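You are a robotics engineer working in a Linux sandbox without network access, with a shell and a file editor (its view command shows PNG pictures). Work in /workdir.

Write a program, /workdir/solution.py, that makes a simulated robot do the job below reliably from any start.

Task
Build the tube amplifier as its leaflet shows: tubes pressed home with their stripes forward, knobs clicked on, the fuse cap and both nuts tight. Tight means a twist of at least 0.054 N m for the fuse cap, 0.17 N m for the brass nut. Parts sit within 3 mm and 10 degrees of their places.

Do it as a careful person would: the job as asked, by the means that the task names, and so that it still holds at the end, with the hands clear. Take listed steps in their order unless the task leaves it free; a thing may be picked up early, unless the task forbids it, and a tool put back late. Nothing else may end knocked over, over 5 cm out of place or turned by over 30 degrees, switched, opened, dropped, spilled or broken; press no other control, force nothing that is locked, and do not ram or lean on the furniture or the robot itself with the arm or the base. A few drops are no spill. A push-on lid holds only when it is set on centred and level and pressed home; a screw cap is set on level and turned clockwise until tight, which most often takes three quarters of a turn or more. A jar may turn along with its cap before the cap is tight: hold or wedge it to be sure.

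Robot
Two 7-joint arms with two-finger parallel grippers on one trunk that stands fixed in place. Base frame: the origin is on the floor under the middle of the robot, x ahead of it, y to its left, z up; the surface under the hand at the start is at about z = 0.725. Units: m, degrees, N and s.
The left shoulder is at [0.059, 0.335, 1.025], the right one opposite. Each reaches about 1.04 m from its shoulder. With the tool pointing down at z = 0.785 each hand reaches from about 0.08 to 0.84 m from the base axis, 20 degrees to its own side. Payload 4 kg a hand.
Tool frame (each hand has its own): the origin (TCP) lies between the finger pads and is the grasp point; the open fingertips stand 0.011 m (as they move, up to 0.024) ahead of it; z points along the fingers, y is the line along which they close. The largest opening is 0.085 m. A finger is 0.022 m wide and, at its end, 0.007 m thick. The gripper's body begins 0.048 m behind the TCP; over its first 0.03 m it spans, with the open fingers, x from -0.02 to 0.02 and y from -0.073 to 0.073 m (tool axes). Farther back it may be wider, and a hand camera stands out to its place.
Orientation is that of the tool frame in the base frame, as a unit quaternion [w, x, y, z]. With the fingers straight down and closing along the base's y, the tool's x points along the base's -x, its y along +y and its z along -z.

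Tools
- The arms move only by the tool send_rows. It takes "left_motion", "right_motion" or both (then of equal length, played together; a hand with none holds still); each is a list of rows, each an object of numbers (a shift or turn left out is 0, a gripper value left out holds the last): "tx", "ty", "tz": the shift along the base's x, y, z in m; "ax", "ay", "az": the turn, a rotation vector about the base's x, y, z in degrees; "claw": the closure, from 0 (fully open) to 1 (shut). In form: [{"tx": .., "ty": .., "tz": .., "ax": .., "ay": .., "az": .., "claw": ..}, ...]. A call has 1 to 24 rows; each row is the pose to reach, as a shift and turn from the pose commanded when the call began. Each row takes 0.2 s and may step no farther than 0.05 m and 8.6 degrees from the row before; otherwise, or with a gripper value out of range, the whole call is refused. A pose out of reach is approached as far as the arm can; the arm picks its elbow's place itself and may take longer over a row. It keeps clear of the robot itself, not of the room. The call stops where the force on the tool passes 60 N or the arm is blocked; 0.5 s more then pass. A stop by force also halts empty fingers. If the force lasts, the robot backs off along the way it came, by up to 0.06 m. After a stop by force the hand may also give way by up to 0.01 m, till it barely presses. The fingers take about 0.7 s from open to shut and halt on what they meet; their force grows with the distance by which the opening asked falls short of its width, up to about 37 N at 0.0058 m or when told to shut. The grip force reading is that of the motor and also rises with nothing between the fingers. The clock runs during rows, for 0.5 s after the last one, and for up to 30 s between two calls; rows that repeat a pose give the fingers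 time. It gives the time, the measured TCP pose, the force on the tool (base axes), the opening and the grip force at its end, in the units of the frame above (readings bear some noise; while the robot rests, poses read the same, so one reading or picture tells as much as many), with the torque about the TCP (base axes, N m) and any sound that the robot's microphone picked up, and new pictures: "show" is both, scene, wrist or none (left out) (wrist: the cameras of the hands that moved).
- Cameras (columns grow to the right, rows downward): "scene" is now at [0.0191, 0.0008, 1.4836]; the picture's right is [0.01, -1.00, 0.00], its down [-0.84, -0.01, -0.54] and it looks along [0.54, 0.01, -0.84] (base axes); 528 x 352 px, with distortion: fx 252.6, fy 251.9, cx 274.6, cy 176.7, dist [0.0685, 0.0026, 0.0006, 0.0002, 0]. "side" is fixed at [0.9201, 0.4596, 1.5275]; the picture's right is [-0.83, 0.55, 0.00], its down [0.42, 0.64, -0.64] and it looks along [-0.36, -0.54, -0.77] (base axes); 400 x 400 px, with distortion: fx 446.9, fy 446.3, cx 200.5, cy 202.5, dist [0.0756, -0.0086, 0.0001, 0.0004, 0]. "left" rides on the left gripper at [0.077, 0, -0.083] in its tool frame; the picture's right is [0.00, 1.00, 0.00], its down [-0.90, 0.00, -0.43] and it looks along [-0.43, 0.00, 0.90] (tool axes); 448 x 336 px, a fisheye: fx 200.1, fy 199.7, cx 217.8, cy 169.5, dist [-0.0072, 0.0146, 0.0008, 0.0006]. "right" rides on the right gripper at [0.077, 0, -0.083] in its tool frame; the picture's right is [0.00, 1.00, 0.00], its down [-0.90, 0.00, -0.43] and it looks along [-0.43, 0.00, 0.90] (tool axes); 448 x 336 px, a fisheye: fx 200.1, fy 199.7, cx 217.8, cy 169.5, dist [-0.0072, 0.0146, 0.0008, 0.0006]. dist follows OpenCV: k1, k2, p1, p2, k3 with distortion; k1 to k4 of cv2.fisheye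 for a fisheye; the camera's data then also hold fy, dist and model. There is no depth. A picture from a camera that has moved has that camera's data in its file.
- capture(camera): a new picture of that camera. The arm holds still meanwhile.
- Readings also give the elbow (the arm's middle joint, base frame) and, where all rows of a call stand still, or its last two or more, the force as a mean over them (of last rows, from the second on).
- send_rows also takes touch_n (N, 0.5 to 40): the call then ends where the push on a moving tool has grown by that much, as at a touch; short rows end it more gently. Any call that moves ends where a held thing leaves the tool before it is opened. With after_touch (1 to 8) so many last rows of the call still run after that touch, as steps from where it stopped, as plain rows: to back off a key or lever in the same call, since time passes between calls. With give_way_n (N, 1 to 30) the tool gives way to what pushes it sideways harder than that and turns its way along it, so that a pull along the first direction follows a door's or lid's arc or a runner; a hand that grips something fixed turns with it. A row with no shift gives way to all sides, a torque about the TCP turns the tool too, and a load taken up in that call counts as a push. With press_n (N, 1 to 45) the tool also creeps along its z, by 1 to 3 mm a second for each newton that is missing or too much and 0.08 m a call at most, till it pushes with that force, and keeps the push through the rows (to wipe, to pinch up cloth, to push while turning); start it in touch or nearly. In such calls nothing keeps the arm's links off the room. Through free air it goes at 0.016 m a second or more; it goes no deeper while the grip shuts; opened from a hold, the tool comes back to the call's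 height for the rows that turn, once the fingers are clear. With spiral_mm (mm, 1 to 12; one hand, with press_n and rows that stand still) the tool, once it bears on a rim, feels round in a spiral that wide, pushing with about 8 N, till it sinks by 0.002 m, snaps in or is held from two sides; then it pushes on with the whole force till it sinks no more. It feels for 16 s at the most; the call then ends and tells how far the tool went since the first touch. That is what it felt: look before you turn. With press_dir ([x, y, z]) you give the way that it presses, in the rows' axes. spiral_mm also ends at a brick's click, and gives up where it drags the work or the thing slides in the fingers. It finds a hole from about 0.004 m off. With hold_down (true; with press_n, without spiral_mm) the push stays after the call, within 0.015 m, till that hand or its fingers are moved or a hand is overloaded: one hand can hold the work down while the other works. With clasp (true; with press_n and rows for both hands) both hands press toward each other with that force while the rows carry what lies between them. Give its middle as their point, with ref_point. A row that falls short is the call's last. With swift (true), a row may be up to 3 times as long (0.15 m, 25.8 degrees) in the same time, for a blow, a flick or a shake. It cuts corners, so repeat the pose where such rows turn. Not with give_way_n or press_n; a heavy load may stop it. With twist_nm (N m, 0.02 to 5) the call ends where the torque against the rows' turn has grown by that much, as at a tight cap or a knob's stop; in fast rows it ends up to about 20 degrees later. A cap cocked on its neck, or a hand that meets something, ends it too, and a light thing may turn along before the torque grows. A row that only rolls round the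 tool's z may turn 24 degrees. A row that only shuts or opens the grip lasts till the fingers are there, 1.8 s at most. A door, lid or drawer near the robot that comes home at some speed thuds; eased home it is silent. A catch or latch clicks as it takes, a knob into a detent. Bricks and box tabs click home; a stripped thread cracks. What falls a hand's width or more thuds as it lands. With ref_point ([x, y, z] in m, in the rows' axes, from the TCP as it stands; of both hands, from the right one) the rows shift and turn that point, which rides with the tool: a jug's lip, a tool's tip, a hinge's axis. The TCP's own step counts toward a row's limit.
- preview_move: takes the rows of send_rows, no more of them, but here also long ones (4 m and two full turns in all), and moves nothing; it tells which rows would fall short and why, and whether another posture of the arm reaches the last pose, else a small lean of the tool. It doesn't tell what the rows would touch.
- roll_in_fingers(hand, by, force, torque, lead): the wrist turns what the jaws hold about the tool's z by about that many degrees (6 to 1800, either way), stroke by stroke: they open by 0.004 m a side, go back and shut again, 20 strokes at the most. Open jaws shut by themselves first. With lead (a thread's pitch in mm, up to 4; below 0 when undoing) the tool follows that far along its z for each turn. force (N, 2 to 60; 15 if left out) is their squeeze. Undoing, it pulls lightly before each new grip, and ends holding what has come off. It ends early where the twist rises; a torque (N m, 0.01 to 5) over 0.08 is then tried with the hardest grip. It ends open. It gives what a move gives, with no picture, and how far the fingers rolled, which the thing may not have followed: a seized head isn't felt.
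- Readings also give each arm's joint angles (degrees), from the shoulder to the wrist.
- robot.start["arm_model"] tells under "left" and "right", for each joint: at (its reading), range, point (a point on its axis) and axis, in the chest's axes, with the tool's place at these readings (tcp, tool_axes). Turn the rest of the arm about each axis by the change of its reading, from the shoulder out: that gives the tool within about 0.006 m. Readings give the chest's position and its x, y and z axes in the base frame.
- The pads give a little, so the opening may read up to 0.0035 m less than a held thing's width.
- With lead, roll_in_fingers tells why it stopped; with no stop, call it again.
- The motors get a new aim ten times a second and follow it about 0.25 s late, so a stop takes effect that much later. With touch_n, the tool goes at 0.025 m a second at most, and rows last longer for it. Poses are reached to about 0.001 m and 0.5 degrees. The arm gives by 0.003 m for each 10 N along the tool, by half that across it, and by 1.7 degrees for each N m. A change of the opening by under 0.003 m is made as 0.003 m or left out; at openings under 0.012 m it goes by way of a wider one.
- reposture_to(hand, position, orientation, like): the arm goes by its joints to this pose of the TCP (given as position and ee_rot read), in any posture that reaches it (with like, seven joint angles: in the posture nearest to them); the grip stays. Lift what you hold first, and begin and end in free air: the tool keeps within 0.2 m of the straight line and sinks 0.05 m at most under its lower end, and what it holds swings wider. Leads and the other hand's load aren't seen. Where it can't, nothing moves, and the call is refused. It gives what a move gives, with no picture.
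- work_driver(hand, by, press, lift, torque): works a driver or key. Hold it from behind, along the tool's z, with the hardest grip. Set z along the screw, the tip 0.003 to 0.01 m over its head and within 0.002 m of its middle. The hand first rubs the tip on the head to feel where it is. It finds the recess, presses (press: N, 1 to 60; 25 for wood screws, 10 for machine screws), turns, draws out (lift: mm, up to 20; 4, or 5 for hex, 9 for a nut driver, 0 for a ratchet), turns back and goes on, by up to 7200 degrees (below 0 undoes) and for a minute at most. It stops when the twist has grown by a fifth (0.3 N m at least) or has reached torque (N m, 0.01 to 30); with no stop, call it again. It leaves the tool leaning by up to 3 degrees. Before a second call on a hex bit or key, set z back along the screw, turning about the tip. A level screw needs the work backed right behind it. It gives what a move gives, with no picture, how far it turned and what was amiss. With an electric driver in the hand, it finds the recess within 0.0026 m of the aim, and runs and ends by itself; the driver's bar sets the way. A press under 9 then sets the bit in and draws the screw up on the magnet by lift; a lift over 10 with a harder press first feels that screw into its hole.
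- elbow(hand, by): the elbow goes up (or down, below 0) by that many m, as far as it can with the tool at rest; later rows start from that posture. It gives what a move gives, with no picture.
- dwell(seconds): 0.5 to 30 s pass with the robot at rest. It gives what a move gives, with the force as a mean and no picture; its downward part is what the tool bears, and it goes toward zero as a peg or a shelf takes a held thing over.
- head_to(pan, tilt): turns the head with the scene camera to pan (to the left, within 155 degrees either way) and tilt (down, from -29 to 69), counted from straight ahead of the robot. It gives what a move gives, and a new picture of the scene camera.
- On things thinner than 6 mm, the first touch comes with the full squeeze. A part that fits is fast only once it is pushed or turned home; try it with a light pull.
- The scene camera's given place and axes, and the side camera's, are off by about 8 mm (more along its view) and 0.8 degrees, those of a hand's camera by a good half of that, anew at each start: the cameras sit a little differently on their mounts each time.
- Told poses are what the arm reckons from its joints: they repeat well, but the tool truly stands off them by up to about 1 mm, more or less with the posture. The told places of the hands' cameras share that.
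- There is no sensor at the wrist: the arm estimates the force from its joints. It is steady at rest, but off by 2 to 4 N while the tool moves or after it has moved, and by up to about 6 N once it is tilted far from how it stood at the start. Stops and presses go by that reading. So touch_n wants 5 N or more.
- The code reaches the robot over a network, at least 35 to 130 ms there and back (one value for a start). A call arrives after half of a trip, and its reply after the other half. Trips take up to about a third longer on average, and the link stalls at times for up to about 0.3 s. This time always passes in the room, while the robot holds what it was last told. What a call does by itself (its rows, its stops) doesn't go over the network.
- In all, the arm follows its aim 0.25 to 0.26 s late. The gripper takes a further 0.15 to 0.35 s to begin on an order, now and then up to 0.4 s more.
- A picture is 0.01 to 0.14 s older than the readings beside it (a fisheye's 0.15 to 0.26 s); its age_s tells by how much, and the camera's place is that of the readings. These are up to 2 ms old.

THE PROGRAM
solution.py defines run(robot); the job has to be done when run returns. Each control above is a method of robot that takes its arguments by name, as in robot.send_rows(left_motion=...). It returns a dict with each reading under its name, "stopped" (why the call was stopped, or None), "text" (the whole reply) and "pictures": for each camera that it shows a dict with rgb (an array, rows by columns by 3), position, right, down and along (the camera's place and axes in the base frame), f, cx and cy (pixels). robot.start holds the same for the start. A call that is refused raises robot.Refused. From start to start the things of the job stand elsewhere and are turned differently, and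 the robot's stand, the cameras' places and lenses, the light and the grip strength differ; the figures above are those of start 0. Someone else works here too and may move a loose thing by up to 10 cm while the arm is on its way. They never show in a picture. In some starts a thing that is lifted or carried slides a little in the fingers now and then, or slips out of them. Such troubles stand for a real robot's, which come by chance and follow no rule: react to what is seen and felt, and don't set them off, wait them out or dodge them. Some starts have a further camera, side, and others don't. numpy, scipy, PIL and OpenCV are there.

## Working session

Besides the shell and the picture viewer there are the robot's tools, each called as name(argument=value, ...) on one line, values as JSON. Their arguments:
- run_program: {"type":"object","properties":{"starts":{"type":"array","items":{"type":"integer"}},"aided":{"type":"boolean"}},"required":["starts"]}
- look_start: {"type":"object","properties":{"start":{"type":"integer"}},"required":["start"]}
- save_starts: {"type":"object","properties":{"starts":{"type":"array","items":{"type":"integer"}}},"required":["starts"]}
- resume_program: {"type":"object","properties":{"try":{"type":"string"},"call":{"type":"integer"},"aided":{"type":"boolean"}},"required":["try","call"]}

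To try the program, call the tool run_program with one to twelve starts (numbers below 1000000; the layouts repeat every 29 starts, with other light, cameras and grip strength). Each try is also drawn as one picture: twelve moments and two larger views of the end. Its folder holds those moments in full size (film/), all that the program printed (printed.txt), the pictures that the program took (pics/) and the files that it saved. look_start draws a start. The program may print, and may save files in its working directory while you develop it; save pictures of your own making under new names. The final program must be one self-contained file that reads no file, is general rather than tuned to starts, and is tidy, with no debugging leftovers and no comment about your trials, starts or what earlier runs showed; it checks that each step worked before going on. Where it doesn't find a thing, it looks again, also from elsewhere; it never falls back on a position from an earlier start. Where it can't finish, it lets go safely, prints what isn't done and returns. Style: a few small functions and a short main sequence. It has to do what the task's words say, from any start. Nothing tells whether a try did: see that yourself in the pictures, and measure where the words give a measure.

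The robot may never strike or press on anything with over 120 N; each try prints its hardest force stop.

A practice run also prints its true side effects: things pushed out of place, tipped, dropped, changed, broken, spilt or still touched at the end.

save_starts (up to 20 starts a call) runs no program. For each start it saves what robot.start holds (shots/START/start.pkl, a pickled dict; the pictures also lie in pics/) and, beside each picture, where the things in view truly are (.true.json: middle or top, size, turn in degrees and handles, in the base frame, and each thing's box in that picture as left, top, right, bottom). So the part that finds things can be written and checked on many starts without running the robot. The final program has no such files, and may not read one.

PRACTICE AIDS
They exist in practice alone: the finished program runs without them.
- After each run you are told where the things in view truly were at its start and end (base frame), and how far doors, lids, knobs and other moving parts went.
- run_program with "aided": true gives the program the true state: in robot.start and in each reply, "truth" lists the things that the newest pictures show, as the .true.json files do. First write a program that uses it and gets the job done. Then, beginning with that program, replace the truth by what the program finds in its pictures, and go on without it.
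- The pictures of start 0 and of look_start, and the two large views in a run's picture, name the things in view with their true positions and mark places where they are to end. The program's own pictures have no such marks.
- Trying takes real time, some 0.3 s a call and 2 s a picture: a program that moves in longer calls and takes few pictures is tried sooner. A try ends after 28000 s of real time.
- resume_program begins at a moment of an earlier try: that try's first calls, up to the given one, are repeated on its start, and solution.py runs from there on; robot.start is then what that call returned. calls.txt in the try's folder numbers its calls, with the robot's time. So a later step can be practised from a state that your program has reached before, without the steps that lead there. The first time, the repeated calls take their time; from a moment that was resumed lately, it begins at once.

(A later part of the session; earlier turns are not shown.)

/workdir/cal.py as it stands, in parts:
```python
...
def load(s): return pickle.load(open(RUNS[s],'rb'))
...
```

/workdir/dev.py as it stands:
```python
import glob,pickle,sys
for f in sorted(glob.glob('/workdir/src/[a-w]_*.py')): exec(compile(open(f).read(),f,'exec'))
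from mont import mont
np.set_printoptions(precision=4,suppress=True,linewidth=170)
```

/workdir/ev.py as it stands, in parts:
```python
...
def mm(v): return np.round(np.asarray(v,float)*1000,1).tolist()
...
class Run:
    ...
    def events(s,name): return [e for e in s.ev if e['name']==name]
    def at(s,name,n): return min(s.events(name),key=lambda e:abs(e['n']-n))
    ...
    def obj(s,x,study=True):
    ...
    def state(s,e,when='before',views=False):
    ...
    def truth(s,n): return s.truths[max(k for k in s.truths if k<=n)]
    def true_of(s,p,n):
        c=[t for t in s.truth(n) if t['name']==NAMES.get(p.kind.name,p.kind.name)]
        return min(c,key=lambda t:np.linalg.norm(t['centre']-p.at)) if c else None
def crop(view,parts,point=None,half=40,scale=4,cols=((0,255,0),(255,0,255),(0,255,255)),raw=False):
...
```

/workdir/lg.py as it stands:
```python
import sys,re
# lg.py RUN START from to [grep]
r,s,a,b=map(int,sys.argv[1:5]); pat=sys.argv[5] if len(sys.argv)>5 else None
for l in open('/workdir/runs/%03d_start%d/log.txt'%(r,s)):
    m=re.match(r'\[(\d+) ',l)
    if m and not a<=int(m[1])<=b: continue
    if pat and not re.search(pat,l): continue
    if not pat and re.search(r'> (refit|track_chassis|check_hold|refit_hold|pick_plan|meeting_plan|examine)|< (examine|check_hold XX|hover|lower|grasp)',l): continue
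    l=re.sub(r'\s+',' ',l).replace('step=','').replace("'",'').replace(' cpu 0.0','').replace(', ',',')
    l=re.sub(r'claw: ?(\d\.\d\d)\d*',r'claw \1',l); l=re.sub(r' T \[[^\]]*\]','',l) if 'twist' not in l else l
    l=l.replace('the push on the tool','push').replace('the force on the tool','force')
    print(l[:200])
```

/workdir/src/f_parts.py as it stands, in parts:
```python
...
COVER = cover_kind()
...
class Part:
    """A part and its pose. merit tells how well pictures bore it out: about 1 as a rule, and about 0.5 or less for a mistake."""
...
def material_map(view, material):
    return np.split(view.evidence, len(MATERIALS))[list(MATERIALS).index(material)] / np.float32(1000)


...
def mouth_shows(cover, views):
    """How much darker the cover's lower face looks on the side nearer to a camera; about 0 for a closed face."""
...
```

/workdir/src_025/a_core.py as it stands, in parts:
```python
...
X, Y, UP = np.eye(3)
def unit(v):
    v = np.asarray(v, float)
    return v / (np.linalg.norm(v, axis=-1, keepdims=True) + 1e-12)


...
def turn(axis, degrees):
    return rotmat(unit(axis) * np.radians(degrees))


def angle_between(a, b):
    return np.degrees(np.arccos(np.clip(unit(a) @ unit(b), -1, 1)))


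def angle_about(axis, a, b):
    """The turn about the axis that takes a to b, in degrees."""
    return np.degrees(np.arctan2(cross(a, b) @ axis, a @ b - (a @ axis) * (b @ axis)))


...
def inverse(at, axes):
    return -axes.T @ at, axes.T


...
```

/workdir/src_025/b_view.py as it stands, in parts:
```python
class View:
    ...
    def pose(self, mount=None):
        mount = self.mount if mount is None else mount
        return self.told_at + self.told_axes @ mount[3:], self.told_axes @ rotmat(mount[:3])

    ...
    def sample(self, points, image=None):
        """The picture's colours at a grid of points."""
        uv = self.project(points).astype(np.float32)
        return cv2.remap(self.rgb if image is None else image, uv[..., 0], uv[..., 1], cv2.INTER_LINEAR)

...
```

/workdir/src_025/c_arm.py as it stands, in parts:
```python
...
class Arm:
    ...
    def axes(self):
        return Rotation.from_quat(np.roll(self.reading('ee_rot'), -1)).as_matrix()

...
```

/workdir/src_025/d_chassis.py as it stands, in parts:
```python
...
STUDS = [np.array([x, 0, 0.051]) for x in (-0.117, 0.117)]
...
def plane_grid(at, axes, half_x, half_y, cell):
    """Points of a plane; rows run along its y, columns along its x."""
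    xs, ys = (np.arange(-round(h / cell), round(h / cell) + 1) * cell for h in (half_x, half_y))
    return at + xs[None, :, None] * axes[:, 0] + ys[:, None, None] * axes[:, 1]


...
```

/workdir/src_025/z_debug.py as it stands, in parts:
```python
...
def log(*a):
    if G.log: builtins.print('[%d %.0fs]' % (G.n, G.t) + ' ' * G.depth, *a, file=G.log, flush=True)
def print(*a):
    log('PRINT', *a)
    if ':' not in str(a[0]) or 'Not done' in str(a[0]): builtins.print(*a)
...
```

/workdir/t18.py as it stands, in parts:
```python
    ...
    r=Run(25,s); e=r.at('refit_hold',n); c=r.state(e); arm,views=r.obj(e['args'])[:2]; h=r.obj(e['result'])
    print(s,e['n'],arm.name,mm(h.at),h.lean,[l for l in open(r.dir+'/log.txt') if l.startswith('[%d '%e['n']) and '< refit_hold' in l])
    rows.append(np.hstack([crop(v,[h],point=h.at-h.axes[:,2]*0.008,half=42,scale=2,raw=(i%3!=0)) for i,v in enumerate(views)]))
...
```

```bash
cd /workdir && python lg.py 26 57 800 965 | cut -c1-250 | grep -v "> spot_parts\|> refit\|> survey" | tail -90; python lg.py 26 50 600 725 | cut -c1-200 | grep "refit <\|PRINT\|pick_plan"
```

```text
[801 1560s] . r {twist_nm: 0.25} [581.9,-104.9,837.6] F [4.7,2.4,1.3] T [-0.5,0.29,-0.07] w 0.0221 
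[805 1566s] . r {twist_nm: 0.25} [581.8,-104.7,837.3] F [0.9,2.4,-1.0] T [-0.42,0.19,-0.08] w 0.0221 row 4 (right hand): the torque grew by the amount asked; the commanded pose is now the mea 
[809 1574s] . r {twist_nm: 0.25} [582.0,-104.9,836.7] F [0.2,1.1,2.0] T [-0.29,0.1,0.1] w 0.0235 
[813 1581s] . r {twist_nm: 0.25} [581.3,-104.6,836.0] F [1.4,2.0,2.3] T [-0.32,0.39,-0.03] w 0.0235 
[817 1589s] . r {twist_nm: 0.25} [581.4,-104.7,835.9] F [2.2,1.9,1.4] T [-0.48,0.27,0.27] w 0.0232 
[821 1595s] . r {twist_nm: 0.25} [581.7,-104.9,836.1] F [1.8,1.7,-1.3] T [-0.44,0.07,0.26] w 0.0227 row 3 (right hand): the torque grew by the amount asked; the commanded pose is now the mea 
[825 1599s] . r {twist_nm: 0.25} [581.8,-104.7,836.2] F [1.2,1.4,-1.5] T [-0.33,0.1,-0.07] w 0.0221 row 2 (right hand): the torque grew by the amount asked; the commanded pose is now the mea 
[828 1602s] < screw True cpu 0.9 
[828 1602s] > feel_top left nut 
[832 1616s] . r {touch_n: 6} [583.0,-104.2,846.9] F [0.9,1.9,1.1] w 0.0087 row 13 (right hand): force changed by as much as was asked; the commanded 
[833 1617s] . r {touch_n: 6} [583.3,-104.2,846.9] F [2.5,2.6,-0.1] w 0.0087 row 3 (right hand): force changed by as much as was asked; the commanded p 
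[834 1618s] < feel_top 0.000 cpu 0.3 (0.4 mm,err [0.1,-0.4,-28.0] tilt 2/1 yaw -162/-95.0) 
[834 1618s] < tighten cpu 1.2 
[834 1618s] < fit True cpu 8.9 
[834 1618s] > fit right nut 
[846 1638s] < refit <nut [616.7,-424.5,736.3] tilt 42 m 1.02> cpu 0.6 err [0.7,0.5,-0.7] tilt 42/39 yaw 9/-97.0 
[846 1638s] < pick_plan (right <hold nut top lean 20 at [0.0,0.0,25.2]> ([0.617,-0.434,0.76] z[-0.01,0.37,-0.93]) 0.042 True) cpu 21.6 
[846 1638s] > grasp right <nut [616.7,-424.5,736.3] tilt 42 m 1.02> <hold nut top lean 20 at [0.0,0.0,25.2]> ([0.617,-0.434,0.76] z[-0.01,0.37,-0.93]) 0.042 right nut 
[852 1673s] . r {touch_n: 6} [616.4,-433.5,759.7] F [0.6,1.3,-0.7] w 0.0423 
[854 1676s] > put_down right 
[859 1690s] . r {touch_n: 6} (foot,[-27.1,-279.2,-39.5]) F [1.0,3.1,0.9] w 0.0221 row 9 (right hand): force changed by as much as was asked; the commanded p 
[861 1692s] < put_down cpu 0.9 
[873 1716s] < refit <nut [416.5,135.2,729.4] tilt 1 m 1.09> cpu 0.5 err [-0.5,1.2,-1.6] tilt 1/0 yaw 157/119.0 
[873 1716s] < pick_plan (right <hold nut top lean -10 at [0.0,0.0,25.2]> ([0.417,0.131,0.754] z[-0.03,0.17,-0.98]) 0.042 False) cpu 10.3 
[873 1716s] > grasp right <nut [416.5,135.2,729.4] tilt 1 m 1.09> <hold nut top lean -10 at [0.0,0.0,25.2]> ([0.417,0.131,0.754] z[-0.03,0.17,-0.98]) 0.042 right nut 
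[879 1740s] . r {touch_n: 6} [418.2,130.4,753.9] F [2.3,1.4,-0.3] w 0.0423 
[881 1743s] > insert right right nut 
[881 1743s] > hover right right nut 
[884 1749s] < track_chassis True cpu 0.2 (chassis err [1.8,1.1,-0.3] yaw -162.8/-163.0 tilt 2.0/2,[<hold nut top lean -10 at [-0.6,0.0,25.0]> err [-0.6,0.0,-1.6] tilt 2/2 yaw -117/-155.0]) 
[885 1751s] > lower right right nut 
[886 1752s] . r {touch_n: 6} (foot,[116.8,0.4,46.9]) F [2.2,2.9,2.1] w 0.0241 row 4 (right hand): force changed by as much as was asked; the commanded p 
[888 1755s] > feel_top right nut 
[891 1762s] . r {touch_n: 6} [359.8,-172.0,843.6] F [1.2,0.9,2.1] w 0.0095 row 12 (right hand): force changed by as much as was asked; the commanded 
[892 1764s] . r {touch_n: 6} [359.9,-171.9,846.0] F [-0.2,1.0,8.5] w 0.0039 row 3 (right hand): force changed by as much as was asked; the commanded p 
[893 1765s] . r {touch_n: 6} [359.5,-172.4,843.8] F [1.3,1.0,10.3] w 0.0087 row 3 (right hand): force changed by as much as was asked; the commanded p 
[894 1766s] . r {touch_n: 6} [359.3,-172.4,843.9] F [1.3,1.4,2.0] w 0.0087 row 3 (right hand): force changed by as much as was asked; the commanded p 
[895 1767s] < feel_top 0.005 cpu 0.2 (4.8 mm,err [-1.7,3.4,-28.4] tilt 2/2 yaw -163/-155.0) 
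[895 1767s] < insert cpu 1.0 err [-1.7,3.4,-28.4] tilt 2/2 yaw -163/-155.0 
[895 1767s] > tighten right nut 
[895 1767s] > screw right nut 
[898 1776s] . r {touch_n: 6} [358.8,-172.3,833.8] F [1.5,1.1,1.0] w 0.0316 
[900 1780s] . r {twist_nm: 0.25} [359.6,-172.9,833.9] F [1.5,0.9,1.7] T [-0.4,0.1,0.1] w 0.0224 
[904 1788s] . r {twist_nm: 0.25} [356.4,-175.8,833.1] F [-1.6,-2.5,3.6] T [-0.32,0.38,0.02] w 0.0252 
[909 1795s] < screw False cpu 1.0 
[909 1795s] > screw right nut 
[912 1801s] . r {touch_n: 6} [359.1,-172.7,834.0] F [2.2,0.9,1.0] w 0.0319 
[915 1805s] < screw False cpu 0.4 
[915 1805s] > screw right nut 
[917 1808s] . r {touch_n: 6} [359.1,-172.6,834.5] F [1.6,1.7,1.0] w 0.0316 
[920 1812s] < screw False cpu 0.6 
[920 1812s] ! tighten Trouble(the right nut did not get tight) 
[920 1812s] PRINT right nut: the right nut did not get tight 
[920 1812s] > recover (small tube large tube) 
[921 1814s] < recover 
[932 1834s] < refit <nut [357.9,-176.7,813.2] tilt 15 m 0.75> cpu 0.8 err [-0.1,0.3,-1.8] tilt 15/48 yaw -161/33.0 
[932 1834s] < pick_plan (right <hold nut top lean -10 at [0.0,0.0,22.7]> ([0.356,-0.173,0.836] z[0.08,-0.15,-0.98]) 0.042 True) cpu 41.0 
[932 1834s] > grasp right <nut [357.9,-176.7,813.2] tilt 15 m 0.75> <hold nut top lean -10 at [0.0,0.0,22.7]> ([0.356,-0.173,0.836] z[0.08,-0.15,-0.98]) 0.042 right nut 
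[937 1874s] . r {touch_n: 6} [355.7,-173.0,834.5] F [2.0,1.3,0.8] w 0.0428 
[940 1879s] ! grasp Trouble(the grip on the nut failed) 
[940 1879s] PRINT right nut: the grip on the nut failed 
[940 1879s] > recover (small tube large tube) 
[941 1881s] < recover 
[952 1900s] < refit <nut [360.2,-183.2,812.6] tilt 25 m 0.66> cpu 0.6 err [0.2,1.8,-1.4] tilt 25/89 yaw -159/18.0 
[952 1900s] < pick_plan (right <hold nut top lean -20 at [0.0,0.0,25.2]> ([0.359,-0.18,0.838] z[0.05,-0.12,-0.99]) 0.042 True) cpu 44.8 
[952 1900s] > grasp right <nut [360.2,-183.2,812.6] tilt 25 m 0.66> <hold nut top lean -20 at [0.0,0.0,25.2]> ([0.359,-0.18,0.838] z[0.05,-0.12,-0.99]) 0.042 right nut 
[957 1940s] . r {touch_n: 6} [358.3,-180.4,837.3] F [1.8,2.1,1.4] w 0.0423 
[960 1944s] ! grasp Trouble(the grip on the nut failed) 
[960 1944s] PRINT right nut: the grip on the nut failed 
[960 1944s] > recover () 
[961 1946s] < recover 
[621 1207s] < refit <spacer [627.1,-292.3,731.7] tilt 90 m 1.10> cpu 0.7 err [0.1,0.7,-0.3] tilt 90/90 yaw -176/3.0 
[621 1207s] < pick_plan (right <hold spacer top lean 60 at [-6.1,0.0,27.9]> ([0.627,-0.311,0.753] z[0.0,0.5,-0.87]) 0.036 True) cpu 10.5 
[626 1228s] PRINT left spacer: the spacer is no longer where it was 
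[638 1251s] < refit <spacer [627.1,-292.3,732.2] tilt 90 m 1.10> cpu 0.6 err [0.1,0.7,0.2] tilt 90/90 yaw -176/3.0 
[638 1251s] < pick_plan (right <hold spacer top lean 60 at [-6.1,0.0,27.9]> ([0.627,-0.311,0.753] z[0.01,0.5,-0.87]) 0.036 True) cpu 14.9 
[643 1276s] PRINT left spacer: the spacer is no longer where it was 
[655 1300s] < refit <spacer [699.5,-286.7,732.6] tilt 90 m 1.06> cpu 0.7 err [0.5,0.3,0.6] tilt 90/90 yaw 175/-5.0 
[655 1300s] < pick_plan (right <hold spacer top lean 60 at [-6.1,0.0,27.9]> ([0.695,-0.306,0.754] z[0.15,0.49,-0.86]) 0.036 True) cpu 7.6 
[683 1363s] < refit <spacer [428.2,-216.4,741.5] tilt 1 m 1.28> cpu 0.8 err [0.2,0.6,-0.5] tilt 1/0 yaw 142/-177.0 
[683 1363s] < pick_plan (right <hold spacer top lean -10 at [1.2,0.0,25.3]> ([0.431,-0.217,0.767] z[-0.17,0.01,-0.99]) 0.036 False) cpu 5.1 
[717 1427s] < refit <spacer [627.1,-292.2,732.0] tilt 90 m 1.10> cpu 0.8 err [0.1,0.8,-0.0] tilt 90/90 yaw -176/3.0 
[717 1427s] < pick_plan (right <hold spacer top lean 60 at [-6.1,0.0,27.9]> ([0.628,-0.311,0.753] z[-0.0,0.5,-0.87]) 0.036 True) cpu 23.1 
[722 1461s] PRINT right spacer: the spacer is no longer where it was 
```

```bash
cd /workdir && cat > t24.py <<'EOF'
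from ev import *
rows=[]
for s,n in ((56,130),(56,213),(54,127),(54,149)):
    r=Run(26,s); e=r.at('refit',n); c=r.state(e); _,g,V=r.obj(e['args']); p=r.obj(e['result'])
    print(s,n,[round(float(mouth_shows(Part(COVER,p.at,p.axes@turn(X,a)),V)),2) for a in (0,90,180,270)],[v.id for v in V])
    rows.append(np.hstack([crop(v,[],p.at,60,2) for v in V]+[crop(v,[p],p.at,60,2) for v in V[:2]]))
w=max(x.shape[1] for x in rows)
Image.fromarray(np.vstack([np.pad(x,((0,0),(0,w-x.shape[1]),(0,0))) for x in rows])).save('o.png')
EOF
python t24.py
```

```text
56 130 [0.0, 0.0, 0.16, 0.0] [(123, 'left'), (126, 'left'), (130, 'left')]
56 213 [0.0, 0.0, 0.0, 0.0] [(205, 'right'), (209, 'right'), (213, 'right')]
54 127 [0.0, 0.24, 0.05, 0.0] [(120, 'left'), (123, 'left'), (127, 'left')]
54 149 [0.49, 0.0, 0.0, 0.07] [(142, 'left'), (145, 'left'), (149, 'left')]
```

View /workdir/o.png

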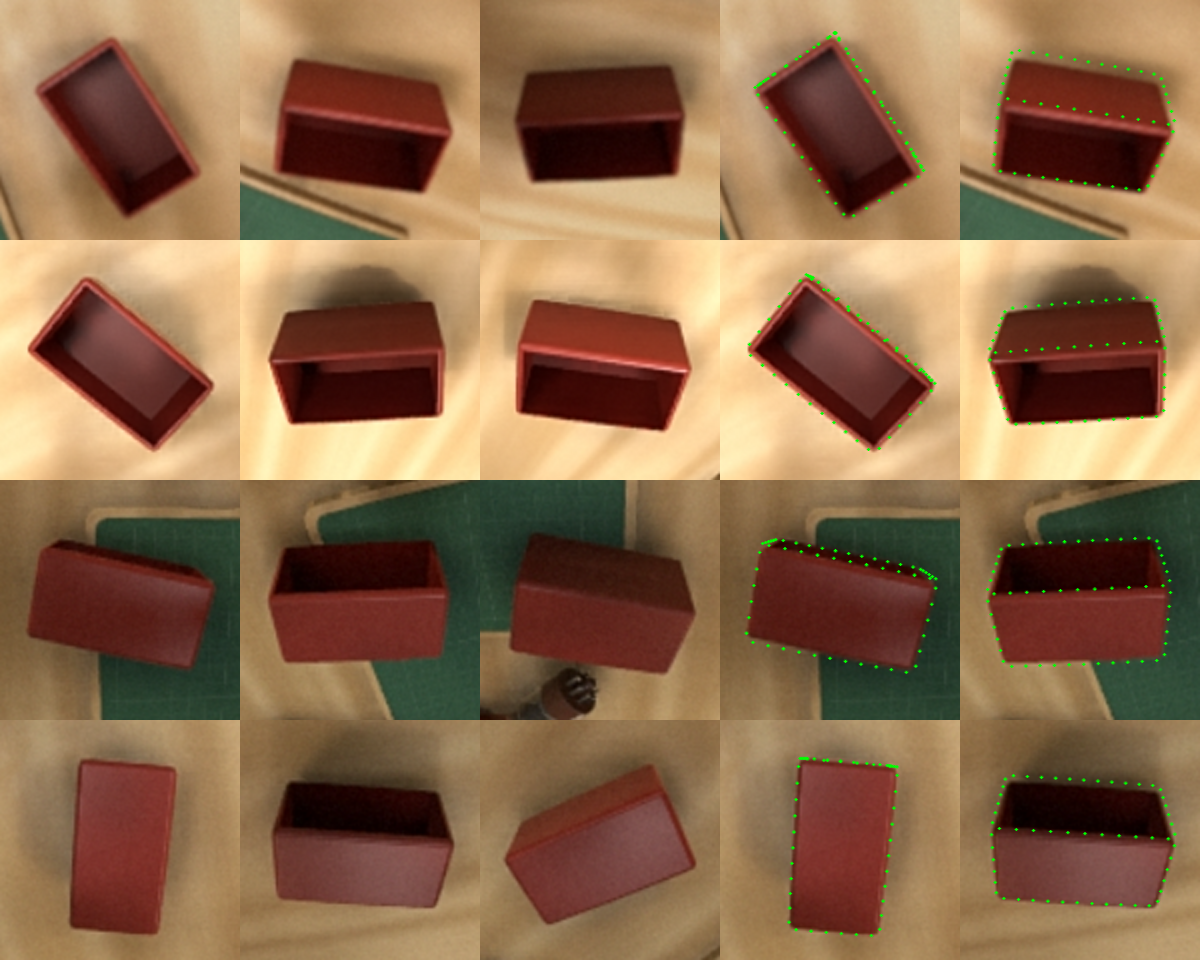

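```bash
cd /workdir && cat > t25.py <<'EOF'
from ev import *
from multiprocessing import Pool
def job(d):
    out=[]
    try: r=Run('/workdir/'+d)
    except Exception: return out
    for e in r.events('refit'):
        if 'result' not in e or e['result'][1]!='cover' or e['result'][4]<0.55: continue
        c=r.state(e); _,g,V=r.obj(e['args']); p=r.obj(e['result']); t=r.true_of(p,e['n'])
        if not t or np.linalg.norm(p.at-t['centre'])>0.01: continue
        faces=[]
        for a in (0,90,180,270):
            q=Part(COVER,p.at,p.axes@turn(X,a)); F=[]
            face=plane_grid(q.at-q.axes[:,2]*0.0205,q.axes,0.044,0.028,0.001)
            for v in V:
                way=unit(face[28,44]-v.pose()[0])@q.axes
                if way[2]>0.2: F.append((way,v.sample(face),v.sample(face,material_map(v,'red')),v.sample(face,v.clear)))
            faces.append((q.tilt,F))
        out.append((d[5:],e['n'],t['tilt'],faces))
    return out
if __name__=='__main__':
    with Pool(2) as P: R=sum(P.map(job,[d for d in sorted(glob.glob('runs/02[0-6]_start*')) if os.path.exists(d+'/events.pkl')]),[])
    pickle.dump(R,open('covers.pkl','wb')); print(len(R),[(r[0],r[1],r[2]) for r in R if r[2]>30])
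EOF
python t25.py; cat > t26.py <<'EOF'
import pickle,numpy as np,cv2
R=pickle.load(open('covers.pkl','rb'))
def rim(way,rgb,red,clear,pick):
    L=np.log(rgb[...,0]+8); C=[]
    for A,M,half in ((L,red,21),(L.T,red.T,37)):
        m=A.shape[1]//2; h=25 if half==21 else 10
        p,k=np.median(A[:,m-h:m+h+1],1),np.median(M[:,m-h:m+h+1],1)
        for P,K in ((p,k),(p[::-1],k[::-1])):
            C.append(max(P[i]-P[i+4] if K[i]>-0.2 else 0 for i in range(4,12)))
    return pick(np.sort(C))
def rim2(way,rgb,red,clear,pick):
    L=np.log(np.maximum(rgb[...,0]-rgb[...,1],0)+10); C=[]
    for p in (np.median(L[:,19:70],1),np.median(L[18:39],0)):
        for P in (p,p[::-1]): C.append(np.max(P[4:12]-P[8:16]))
    return pick(np.sort(C))
for name,f in (('rim',rim),('rim2',rim2)):
  for pn,pick in (('1',lambda C:C[1]),('mid',lambda C:C[1:3].mean()),('low3',lambda C:C[:3].mean())):
    pos=[];neg=[]
    for d,n,tt,faces in R:
        S=[max([f(*x,pick) for x in F if x[0][2]>0.25 and x[3].mean()>0.9],default=0) for _,F in faces]
        cand=[i for i,(t,_) in enumerate(faces) if abs(t-tt)<35]
        true=max(cand,key=lambda i:S[i])
        if tt>45: pos.append(S[true])
        neg+=[S[i] for i in range(4) if i!=true]
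    print(name,pn,'pos',np.sort(pos).round(2),'neg',np.sort(neg)[-6:].round(2),len(neg))
EOF
python t26.py
```

```text
69 [('021_start16', 215, 90), ('022_start16', 200, 90), ('024_start45', 104, 90), ('026_start54', 127, 90), ('026_start54', 149, 90), ('026_start54', 171, 90), ('026_start54', 192, 90), ('026_start54', 214, 90), ('026_start54', 237, 90), ('026_start54', 258, 90), ('026_start54', 280, 90), ('026_start54', 301, 90), ('026_start56', 130, 180), ('026_start56', 213, 180), ('026_start56', 337, 180), ('026_start56', 378, 180), ('026_start56', 419, 180), ('026_start56', 461, 180), ('026_start56', 547, 180)]
rim 1 pos [0.   0.   0.   0.   0.   0.   0.   0.   0.   0.   0.   0.01 0.57 0.62
 0.62 0.64 0.66 0.67 0.78] neg [0.02 0.02 0.03 0.04 0.04 0.06] 207
rim mid pos [0.   0.   0.   0.   0.   0.   0.   0.   0.   0.02 0.21 0.37 0.65 0.7
 0.71 0.72 0.73 0.76 0.83] neg [0.04 0.04 0.06 0.06 0.06 0.07] 207
rim low3 pos [0.   0.   0.   0.   0.   0.   0.   0.   0.   0.01 0.14 0.24 0.54 0.55
 0.57 0.59 0.59 0.62 0.67] neg [0.03 0.03 0.04 0.04 0.04 0.05] 207
rim2 1 pos [0.04 0.06 0.08 0.08 0.09 0.11 0.12 0.12 0.13 0.13 0.27 0.28 0.29 0.32
 0.34 0.37 0.39 0.39 0.39] neg [0.05 0.06 0.06 0.07 0.09 0.09] 207
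rim2 mid pos [0.11 0.13 0.17 0.26 0.27 0.27 0.28 0.29 0.32 0.34 0.38 0.4  0.41 0.43
 0.45 0.46 0.47 0.48 0.49] neg [0.11 0.11 0.12 0.12 0.12 0.12] 207
rim2 low3 pos [0.09 0.09 0.13 0.14 0.15 0.19 0.2  0.2  0.2  0.23 0.26 0.29 0.33 0.36
 0.38 0.39 0.39 0.4  0.4 ] neg [0.08 0.08 0.08 0.09 0.09 0.09] 207
```

```bash
cd /workdir && cat > t26.py <<'EOF'
import pickle,numpy as np,cv2
R=pickle.load(open('covers.pkl','rb'))
def feats(way,rgb,red,clear):
    L=np.log(rgb[...,0]+8); I=L[14:43,22:67]
    old=np.sign(way[1])*(np.median(I[-8:])-np.median(I[:8]))
    L2=np.log(np.maximum(rgb[...,0]-rgb[...,1],0)+10); C=[]
    for p in (np.median(L2[:,19:70],1),np.median(L2[18:39],0)):
        for P in (p,p[::-1]): C.append(np.max(P[4:12]-P[8:16]))
    J=cv2.GaussianBlur(L2,(0,0),1)[12:45,12:77]
    G=cv2.GaussianBlur(np.log(rgb[...,1]+4),(0,0),1)[12:45,12:77]
    return np.percentile(I,30),np.percentile(G,30),old,np.sort(C)[1:3].mean(),np.subtract(*np.percentile(J,[95,10]))
pos=[];neg=[]
for d,n,tt,faces in R:
    Fs=[[feats(*x) for x in F if x[0][2]>0.25 and x[3].mean()>0.9] for _,F in faces]
    S=np.array([np.r_[np.min(F,0)[:2],np.max(F,0)[2:]] if F else [np.nan]*5 for F in Fs])
    for k in (0,1): S[:,k]=[np.nanmin(np.delete(S[:,k],i))-S[i,k] for i in range(4)]
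    cand=[i for i,(t,_) in enumerate(faces) if abs(t-tt)<35]
    true=max(cand,key=lambda i:np.nan_to_num(S[i,0],nan=-9))
    if tt>45: pos.append(S[true]); print(d,n,tt,S[true].round(2))
    neg+=[S[i] for i in range(4) if i!=true and not np.isnan(S[i,0]) and tt<45]
neg=np.array(neg); print(np.sort(neg,0)[-5:].round(2))
for w in ([1,0,0,0,0],[0,1,0,0,0],[.5,0,0,1,0],[.5,0,0,1,1],[0,.5,0,1,1],[0,0,0,1,1]): print(w,np.sort(np.array(pos)@w)[:4].round(2),np.sort(neg@w)[-4:].round(2))
EOF
python t26.py
```

```text
021_start16 215 90 [1.28 1.93 0.72 0.13 0.73]
022_start16 200 90 [1.3  1.98 0.68 0.28 0.76]
024_start45 104 90 [1.05 1.89 0.61 0.11 0.59]
026_start54 127 90 [0.25 1.17 0.24 0.34 0.5 ]
026_start54 149 90 [1.29 2.14 0.5  0.17 0.59]
026_start54 171 90 [1.19 2.   0.45 0.32 0.57]
026_start54 192 90 [1.39 2.09 0.48 0.38 0.64]
026_start54 214 90 [1.43 2.12 0.49 0.26 0.6 ]
026_start54 237 90 [1.3  2.18 0.42 0.29 0.6 ]
026_start54 258 90 [1.32 2.14 0.47 0.41 0.64]
026_start54 280 90 [1.39 2.14 0.48 0.27 0.6 ]
026_start54 301 90 [1.37 2.14 0.51 0.27 0.63]
026_start56 130 180 [0.62 1.48 0.2  0.4  0.53]
026_start56 213 180 [ 0.42  1.25 -0.23  0.49  0.44]
026_start56 337 180 [ 0.51  1.68 -0.24  0.48  0.51]
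026_start56 378 180 [ 0.45  1.27 -0.14  0.47  0.43]
026_start56 419 180 [0.55 1.57 0.08 0.46 0.43]
026_start56 461 180 [ 0.45  1.31 -0.12  0.45  0.48]
026_start56 547 180 [ 0.48  1.32 -0.18  0.43  0.46]
[[0.92 1.03 0.22 0.09 0.73]
 [0.94 1.05 0.23 0.09 0.76]
 [0.98 1.1  0.24 0.1  0.76]
 [1.19 1.14 0.25 0.1  0.87]
 [1.31 1.21 0.31 0.12 0.94]]
[1, 0, 0, 0, 0] [0.25 0.42 0.45 0.45] [0.94 0.98 1.19 1.31]
[0, 1, 0, 0, 0] [1.17 1.25 1.27 1.31] [1.05 1.1  1.14 1.21]
[0.5, 0, 0, 1, 0] [0.46 0.64 0.67 0.68] [0.52 0.54 0.6  0.68]
[0.5, 0, 0, 1, 1] [0.97 1.12 1.13 1.14] [1.18 1.22 1.54 1.55]
[0, 0.5, 0, 1, 1] [1.43 1.53 1.55 1.56] [1.16 1.21 1.43 1.46]
[0, 0, 0, 1, 1] [0.7  0.76 0.84 0.86] [0.76 0.78 0.89 0.94]
```

```bash
cd /workdir && cat > t27.py <<'EOF'
from ev import *
import re
for d in sorted(glob.glob('runs/02[3-6]_start*')):
    L=open(d+'/log.txt').read().split('\n')
    for i,l in enumerate(L):
        if '> lower' in l and 'nut' in l:
            tc=[x for x in L[i-4:i] if '< track_chassis' in x][-1]
            m=re.search(r"chassis err (\[.*?\]) yaw (\S+) tilt ([\d.]+)/\d.*lean (-?\d+).*err (\[.*?\]) tilt (\S+)",tc)
            j=i+1; st=[]
            while '< lower' not in L[j] and '! lower' not in L[j]:
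                q=re.search(r"foot', (\[.*?\]).* w ([\d.]+)",L[j]); j+=1
                if q: st.append('%s w%.1f'%(q[1].replace(' ',''),float(q[2])*1000))
            ft=next(x for x in L[j:] if '< feel_top' in x); f=re.search(r"'(\S+) mm",ft)
            print(d[5:].replace('_start','/'),m and ' '.join(x.replace(' ','') for x in m.groups()),'|',' '.join(st),'|',f[1])
EOF
python t27.py | cut -c1-200
```

```text
024/29 [-0.5,0.4,-0.3] -90.6/-91.0 0.1 10 [0.3,-0.1,-0.2] 0/3 | [-116.8,1.0,45.4] w22.8 | 6.2
024/29 [-0.3,0.5,-0.3] -90.6/-91.0 0.1 10 [0.6,-0.3,0.7] 0/2 | [117.9,1.0,45.8] w22.4 | 6.2
024/34 [0.8,0.5,0.3] -90.1/-90.0 0.2 0 [0.6,0.1,0.1] 0/4 | [-116.8,0.0,45.4] w23.2 | 6.3
024/34 [0.3,1.1,0.2] -90.2/-90.0 0.2 -10 [1.1,-0.3,1.1] 0/1 | [117.8,-0.0,45.4] w22.4 | 6.0
024/45 [0.2,-0.1,-0.1] -89.8/-90.0 0.3 10 [0.7,1.4,0.1] 1/1 | [-117.9,0.2,44.7] w23.1 | 5.2
024/45 [-1.5,0.7,-0.1] -89.4/-90.0 0.3 0 [-0.4,0.0,-1.1] 0/2 | [117.6,0.2,44.3] w22.4 | 6.5
024/55 [-0.4,0.1,-0.4] -93.3/-94.0 0.4 10 [-0.3,0.0,0.1] 1/2 | [-117.0,0.6,45.6] w24.0 | 6.8
024/55 [-1.3,-0.3,-0.4] -93.4/-94.0 0.4 0 [0.4,0.0,-0.0] 1/1 | [117.2,0.8,46.0] w22.4 | 6.3
025/37 [-0.4,-0.2,0.2] 1.7/2.0 1.4 0 [0.1,-0.4,0.9] 1/6 | [-116.4,-0.5,45.7] w22.4 | 5.8
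025/37 [-0.7,0.1,0.2] 1.0/1.0 1.4 0 [0.2,0.6,0.3] 1/3 | [117.6,-0.3,45.1] w23.7 | 5.5
025/42 [0.7,0.5,0.0] -89.9/-90.0 0.2 0 [0.1,-0.0,0.7] 0/2 | [-116.5,-0.2,45.9] w22.3 | 6.0
025/42 [1.2,1.0,-0.1] -90.1/-90.0 0.2 0 [0.1,0.4,-0.9] 0/0 | [117.1,-0.5,44.0] w22.7 | 5.8
025/43 [1.3,0.5,-0.8] 1.0/1.0 3.3 0 [0.1,0.0,0.2] 3/8 | [-118.2,-0.5,46.2] w24.0 | 6.3
025/43 [-0.6,-0.7,-0.8] 1.3/1.0 3.4 10 [0.0,-0.1,-1.7] 3/5 | [117.8,0.0,43.5] w21.9 | 4.5
025/48 [-0.3,1.2,-0.2] -28.6/-29.0 3.2 0 [-0.3,0.9,0.1] 3/3 | [-117.1,0.6,44.8] w23.1 | 5.4
025/48 [-1.8,-0.4,-0.3] -28.3/-29.0 3.2 0 [-0.5,1.6,-0.9] 3/4 | [117.6,0.7,44.7] w22.9 | 5.0
025/52 [0.4,-1.1,0.1] 10.5/11.0 1.7 0 [-0.6,-0.3,-0.1] 2/3 | [-117.6,0.6,49.1] w22.5 [-120.9,1.6,42.8] w22.0 | 6.2
025/52 [0.8,-0.6,0.2] 9.5/10.0 1.7 0 [0.9,0.8,0.0] 2/2 | [117.1,1.1,45.4] w22.5 | 6.3
026/30 [0.3,-0.0,-0.3] -90.0/-90.0 0.3 10 [-0.5,0.4,-1.8] 0/0 | [-117.4,-0.1,43.7] w24.0 | 6.6
026/30 [-0.1,-0.4,-0.3] -90.1/-90.0 0.3 10 [-0.3,0.4,0.1] 0/3 | [116.6,-0.2,45.0] w22.4 | 6.2
026/39 [-0.3,-0.0,-0.1] -90.3/-90.0 0.3 -10 [0.3,0.4,-0.8] 0/2 | [-117.0,0.4,44.7] w22.1 | 6.4
026/39 [1.2,0.3,-0.2] -90.2/-90.0 0.3 0 [-0.2,0.3,-0.3] 0/1 | [117.0,-0.1,45.2] w22.5 | 6.1
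026/44 [0.1,1.3,-0.5] -89.8/-90.0 0.3 10 [-0.2,0.1,-1.1] 0/4 | [-116.3,0.3,44.5] w22.8 | 6.0
026/44 [0.0,0.7,-0.5] -90.0/-90.0 0.2 0 [-0.1,-0.4,-0.6] 0/1 | [118.0,0.1,44.9] w22.4 | 6.2
026/46 [-0.7,-0.2,0.7] -174.7/-175.0 3.0 0 [0.1,-0.1,0.1] 3/3 | [-117.6,0.2,44.2] w23.2 | 4.7
026/46 [-0.4,-0.2,0.7] -175.3/-175.0 3.0 -10 [0.6,-0.4,0.5] 3/3 | [116.9,0.3,45.3] w22.0 | 5.6
026/50 [0.4,1.2,0.3] 12.6/13.0 1.6 0 [2.0,0.0,-0.8] 2/0 | [-116.2,-0.5,44.2] w22.4 | 6.0
026/50 [0.6,1.2,0.3] 12.1/12.0 1.6 0 [1.3,0.4,0.5] 2/2 | [117.6,0.1,44.6] w23.6 | 5.2
026/51 [-0.9,0.5,-0.1] -91.2/-91.0 0.2 -10 [-0.5,-0.0,-0.3] 0/5 | [-116.9,0.8,45.7] w21.9 | 6.5
026/51 [-1.3,0.7,-0.1] -91.0/-91.0 0.2 0 [-0.3,-0.9,-0.9] 0/1 | [117.9,0.6,44.4] w24.0 | 5.9
026/53 [-0.2,0.7,-0.1] -90.8/-91.0 0.4 0 [0.0,-0.7,-0.2] 0/4 | [-116.7,-0.1,45.3] w22.4 | 6.5
026/53 [0.8,1.1,-0.1] -91.0/-91.0 0.4 0 [0.0,-0.1,-1.0] 0/2 | [118.1,0.3,44.2] w22.1 | 6.1
026/54 [-0.3,1.5,0.6] -27.3/-27.0 2.6 0 [0.8,-0.6,-0.6] 2/3 | [-116.6,-0.7,43.2] w23.7 | 4.4
026/54 [-0.3,0.7,0.6] -27.8/-28.0 2.6 -10 [-0.2,0.6,-0.7] 3/2 | [117.0,-0.8,44.1] w24.1 | 5.8
026/57 [1.4,-0.8,-0.3] -162.3/-163.0 2.0 0 [0.6,0.5,-1.7] 2/1 | [-116.8,0.1,46.9] w24.1 | 6.6
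026/57 [1.8,1.1,-0.3] -162.8/-163.0 2.0 -10 [-0.6,0.0,-1.6] 2/2 | [116.8,0.4,46.9] w24.1 | 4.8
026/70 [0.5,-1.5,0.2] 34.9/35.0 2.9 10 [-1.1,-1.0,-0.6] 3/3 | [-117.8,0.7,43.8] w23.9 | 5.7
026/70 [-0.8,-0.5,0.4] 35.3/35.0 2.9 0 [-0.8,-0.1,0.4] 3/2 | [117.1,0.7,45.3] w22.5 | 6.0
```

```bash
cd /workdir && cat > t28.py <<'EOF'
from ev import *
r=Run(26,57); c=r.state(r.at('lower',886)); inv=inverse(*c.chassis); a=c.arms[1]
for e in r.events('call'):
    if 884<=e['n']<=916:
        c.reply=o=e['out']; k=e['kw']; rows=k.get('right_motion',[{}])
        p=inv[0]+inv[1]@a.at; R=inv[1]@a.axes
        print(e['n'],'%.1f'%e['t'],mm(p),'az %.0f tilt %.1f'%(angle_about(UP,X,R[:,0]),angle_between(R[:,2],-UP)),'F',(inv[1]@o['right_contact_force']).round(1),'T',(inv[1]@o['right_torque']).round(2),'w',o['right_width'],'g',o['right_grip_force'],rows[-1].get('claw',''),(o['stopped'] or '')[11:60],o.get('heard') or '')
for n in (884,925,929,932):
    T=r.truth(n); ch=[t for t in T if 'chassis' in t['name']]
    print(n,[(t['name'][:6],mm(inv[0]+inv[1]@t['centre']),t['tilt']) for t in T if t['name'] in('brass nut','spacer','guard plate','amplifier chassis')])
e=r.at('refit',932); _,g,V=r.obj(e['args']); p=r.obj(e['result']); v0=r.obj(r.at('track_chassis',884)['args'][1])
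S=c.chassis[0]+c.chassis[1]@STUDS[1]
Image.fromarray(np.hstack([crop(v0,[],S,40,4)]+[crop(v,[],p.at,40,4) for v in V])).save('o.png')
EOF
python t28.py
```

```text
885 1750.6 [112.4, 2.0, 87.8] az 165 tilt 10.0 F [-2.2 -0.3 -0.3] T [ 0.22 -0.23  0.14] w 0.0241 g 40.8   
886 1752.3 [112.1, 1.7, 77.4] az 165 tilt 10.0 F [-3.  -2.1  2. ] T [ 0.52 -0.35  0.12] w 0.0241 g 40.9  row 4 (right hand): the force on the tool changed 
887 1753.5 [112.2, 1.6, 77.3] az 165 tilt 10.0 F [-2.6 -2.1  0.7] T [ 0.49 -0.36  0.11] w 0.0297 g 0.1 0.6458823529411765  
888 1754.8 [111.8, 2.0, 117.3] az 165 tilt 9.9 F [-1.3 -0.8 -3.8] T [ 0.12 -0.28 -0.11] w 0.03 g 0.1   
889 1756.2 [111.8, 2.0, 117.0] az 165 tilt 10.0 F [-1.2 -0.5 -3.5] T [ 0.09 -0.29 -0.13] w 0.0095 g 0.0 0.8941176470588236  
890 1759.4 [117.3, -0.4, 104.8] az 90 tilt 0.2 F [-1.2 -0.6  0.1] T [ 0.2  -0.11  0.11] w 0.0095 g 0.0   
891 1762.4 [116.2, -0.2, 80.0] az 90 tilt 0.3 F [-1.5 -0.5  2.1] T [ 0.21 -0.2   0.16] w 0.0095 g 0.4  row 12 (right hand): the force on the tool change 
892 1763.5 [116.0, -0.3, 82.4] az 90 tilt 0.4 F [-0.4 -0.9  8.5] T [ 0.34 -0.1   0.08] w 0.0039 g 8.5  row 3 (right hand): the force on the tool changed 
893 1764.8 [116.6, 0.1, 80.2] az 90 tilt 0.2 F [-1.9 -0.4 10.3] T [ 0.33 -0.54  0.15] w 0.0087 g 1.9  row 3 (right hand): the force on the tool changed 
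894 1765.9 [116.8, -0.0, 80.3] az 90 tilt 0.2 F [-1.7 -0.9  2. ] T [ 0.39 -0.32 -0.06] w 0.0087 g 0.9  row 3 (right hand): the force on the tool changed 
895 1767.2 [118.0, 0.1, 110.4] az 90 tilt 0.2 F [-1.4 -1.  -2.6] T [ 0.42 -0.12  0.03] w 0.0084 g 0.0   
896 1769.1 [117.9, 0.2, 110.1] az 90 tilt 0.2 F [-1.4 -1.  -2.6] T [ 0.43 -0.11  0.04] w 0.0316 g 0.2 0.6294117647058823  
897 1774.2 [117.5, -0.2, 99.9] az -135 tilt 0.1 F [-1.3 -2.3  0.2] T [ 0.35 -0.48  0.16] w 0.0316 g 0.0   
898 1776.1 [117.6, -0.4, 70.2] az -135 tilt 0.3 F [-1.8 -0.6  1. ] T [ 0.27 -0.19  0.3 ] w 0.0316 g 0.0   
899 1777.3 [117.5, -0.5, 70.4] az -135 tilt 0.3 F [-1.5 -0.7  1. ] T [ 0.27 -0.12  0.31] w 0.0224 g 36.0 0.8529411764705883  
900 1779.8 [117.0, 0.4, 70.3] az 135 tilt 0.3 F [-1.8 -0.4  1.7] T [ 0.35 -0.21  0.11] w 0.0224 g 36.3   
901 1781.0 [117.2, 0.1, 69.4] az 135 tilt 0.3 F [-1.1 -0.1 -0.2] T [ 0.07 -0.15  0.04] w 0.0311 g 0.0 0.6294117647058823  
902 1782.7 [116.8, -0.1, 70.5] az -135 tilt 0.4 F [-1.8 -0.4 -1.1] T [ 0.13 -0.32 -0.03] w 0.0311 g 0.2   
903 1784.1 [116.3, 0.6, 70.7] az -135 tilt 0.4 F [-4.  -1.2 -0.8] T [ 0.33 -0.19  0.01] w 0.0252 g 40.4 0.8529411764705883  
904 1787.8 [120.9, 2.2, 69.6] az 135 tilt 0.4 F [2.2 2.  3.6] T [ 0.19 -0.46  0.03] w 0.0252 g 40.6   
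905 1789.4 [120.9, 2.3, 69.1] az 135 tilt 0.4 F [-1.8 -0.7 -0.7] T [ 0.14 -0.34  0.11] w 0.0316 g 0.1 0.6294117647058823  
906 1791.1 [118.4, 0.8, 70.9] az -135 tilt 0.2 F [-2.  -0.  -0.9] T [ 0.1  -0.2   0.07] w 0.0316 g 0.2   
907 1792.3 [119.5, 1.1, 71.0] az -135 tilt 0.6 F [-2.7  0.1 -0.6] T [ 0.49 -0.21 -0.01] w 0.0263 g 41.1 0.8529411764705883  
908 1793.5 [119.8, 0.9, 70.2] az -135 tilt 0.2 F [-1.5 -0.8  0.2] T [ 0.32 -0.32  0.02] w 0.0319 g 0.1 0.6294117647058823  
909 1794.8 [120.1, 0.9, 105.8] az -135 tilt 0.3 F [-1.6 -1.5 -1.6] T [ 0.35 -0.27 -0.08] w 0.0319 g 0.0   
910 1797.8 [119.8, 1.3, 105.5] az -135 tilt 0.3 F [-2.  -0.5 -1.2] T [ 0.26 -0.38  0.03] w 0.0319 g 0.0   
911 1799.1 [117.3, -0.1, 100.3] az -135 tilt 0.2 F [-1.1 -1.   0.5] T [ 0.22 -0.02  0.14] w 0.0319 g 0.2   
912 1800.9 [117.4, 0.1, 70.4] az -135 tilt 0.3 F [-2.4 -0.2  0.9] T [ 0.1  -0.42  0.18] w 0.0319 g 0.1   
913 1802.4 [117.2, 0.2, 70.9] az -135 tilt 0.2 F [-2.   0.5  1.5] T [ 0.12 -0.19  0.1 ] w 0.0263 g 40.8 0.8529411764705883  
914 1803.6 [117.3, 0.1, 70.9] az -135 tilt 0.3 F [-1.4 -0.2  0.9] T [ 0.1 -0.2  0.1] w 0.0316 g 0.1 0.6294117647058823  
915 1804.8 [117.7, -0.7, 105.5] az -135 tilt 0.2 F [-2.9 -1.6 -1.7] T [ 0.25 -0.46  0.24] w 0.0316 g 0.1   
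916 1806.7 [117.7, -0.5, 100.2] az -135 tilt 0.3 F [-1.5 -1.7  0.3] T [ 0.34 -0.29  0.11] w 0.0316 g 0.1   
884 [('amplif', [2.0, 5.5, 7.6], 2), ('guard ', [1.5, 0.6, 37.7], 2), ('spacer', [-115.0, 1.0, 18.0], 2), ('spacer', [118.3, -0.1, 17.4], 2), ('brass ', [-114.9, 1.1, 46.0], 2), ('brass ', [115.5, 4.1, 73.3], 2)]
925 [('amplif', [2.0, 5.5, 7.6], 2), ('guard ', [1.5, 0.6, 37.7], 2), ('spacer', [-115.0, 1.0, 18.0], 2), ('spacer', [118.0, -1.1, 17.4], 2), ('brass ', [-114.9, 1.1, 46.0], 2), ('brass ', [120.3, 3.6, 51.4], 48)]
929 [('amplif', [2.0, 5.5, 7.6], 2), ('guard ', [1.5, 0.6, 37.7], 2), ('spacer', [-115.0, 1.0, 18.0], 2), ('spacer', [118.0, -1.1, 17.4], 2), ('brass ', [-114.9, 1.1, 46.0], 2), ('brass ', [120.3, 3.6, 51.4], 48)]
932 [('amplif', [2.0, 5.5, 7.6], 2), ('guard ', [1.5, 0.6, 37.7], 2), ('spacer', [-115.0, 1.0, 18.0], 2), ('spacer', [118.0, -1.1, 17.4], 2), ('brass ', [-114.9, 1.1, 46.0], 2), ('brass ', [120.3, 3.6, 51.4], 48)]
```

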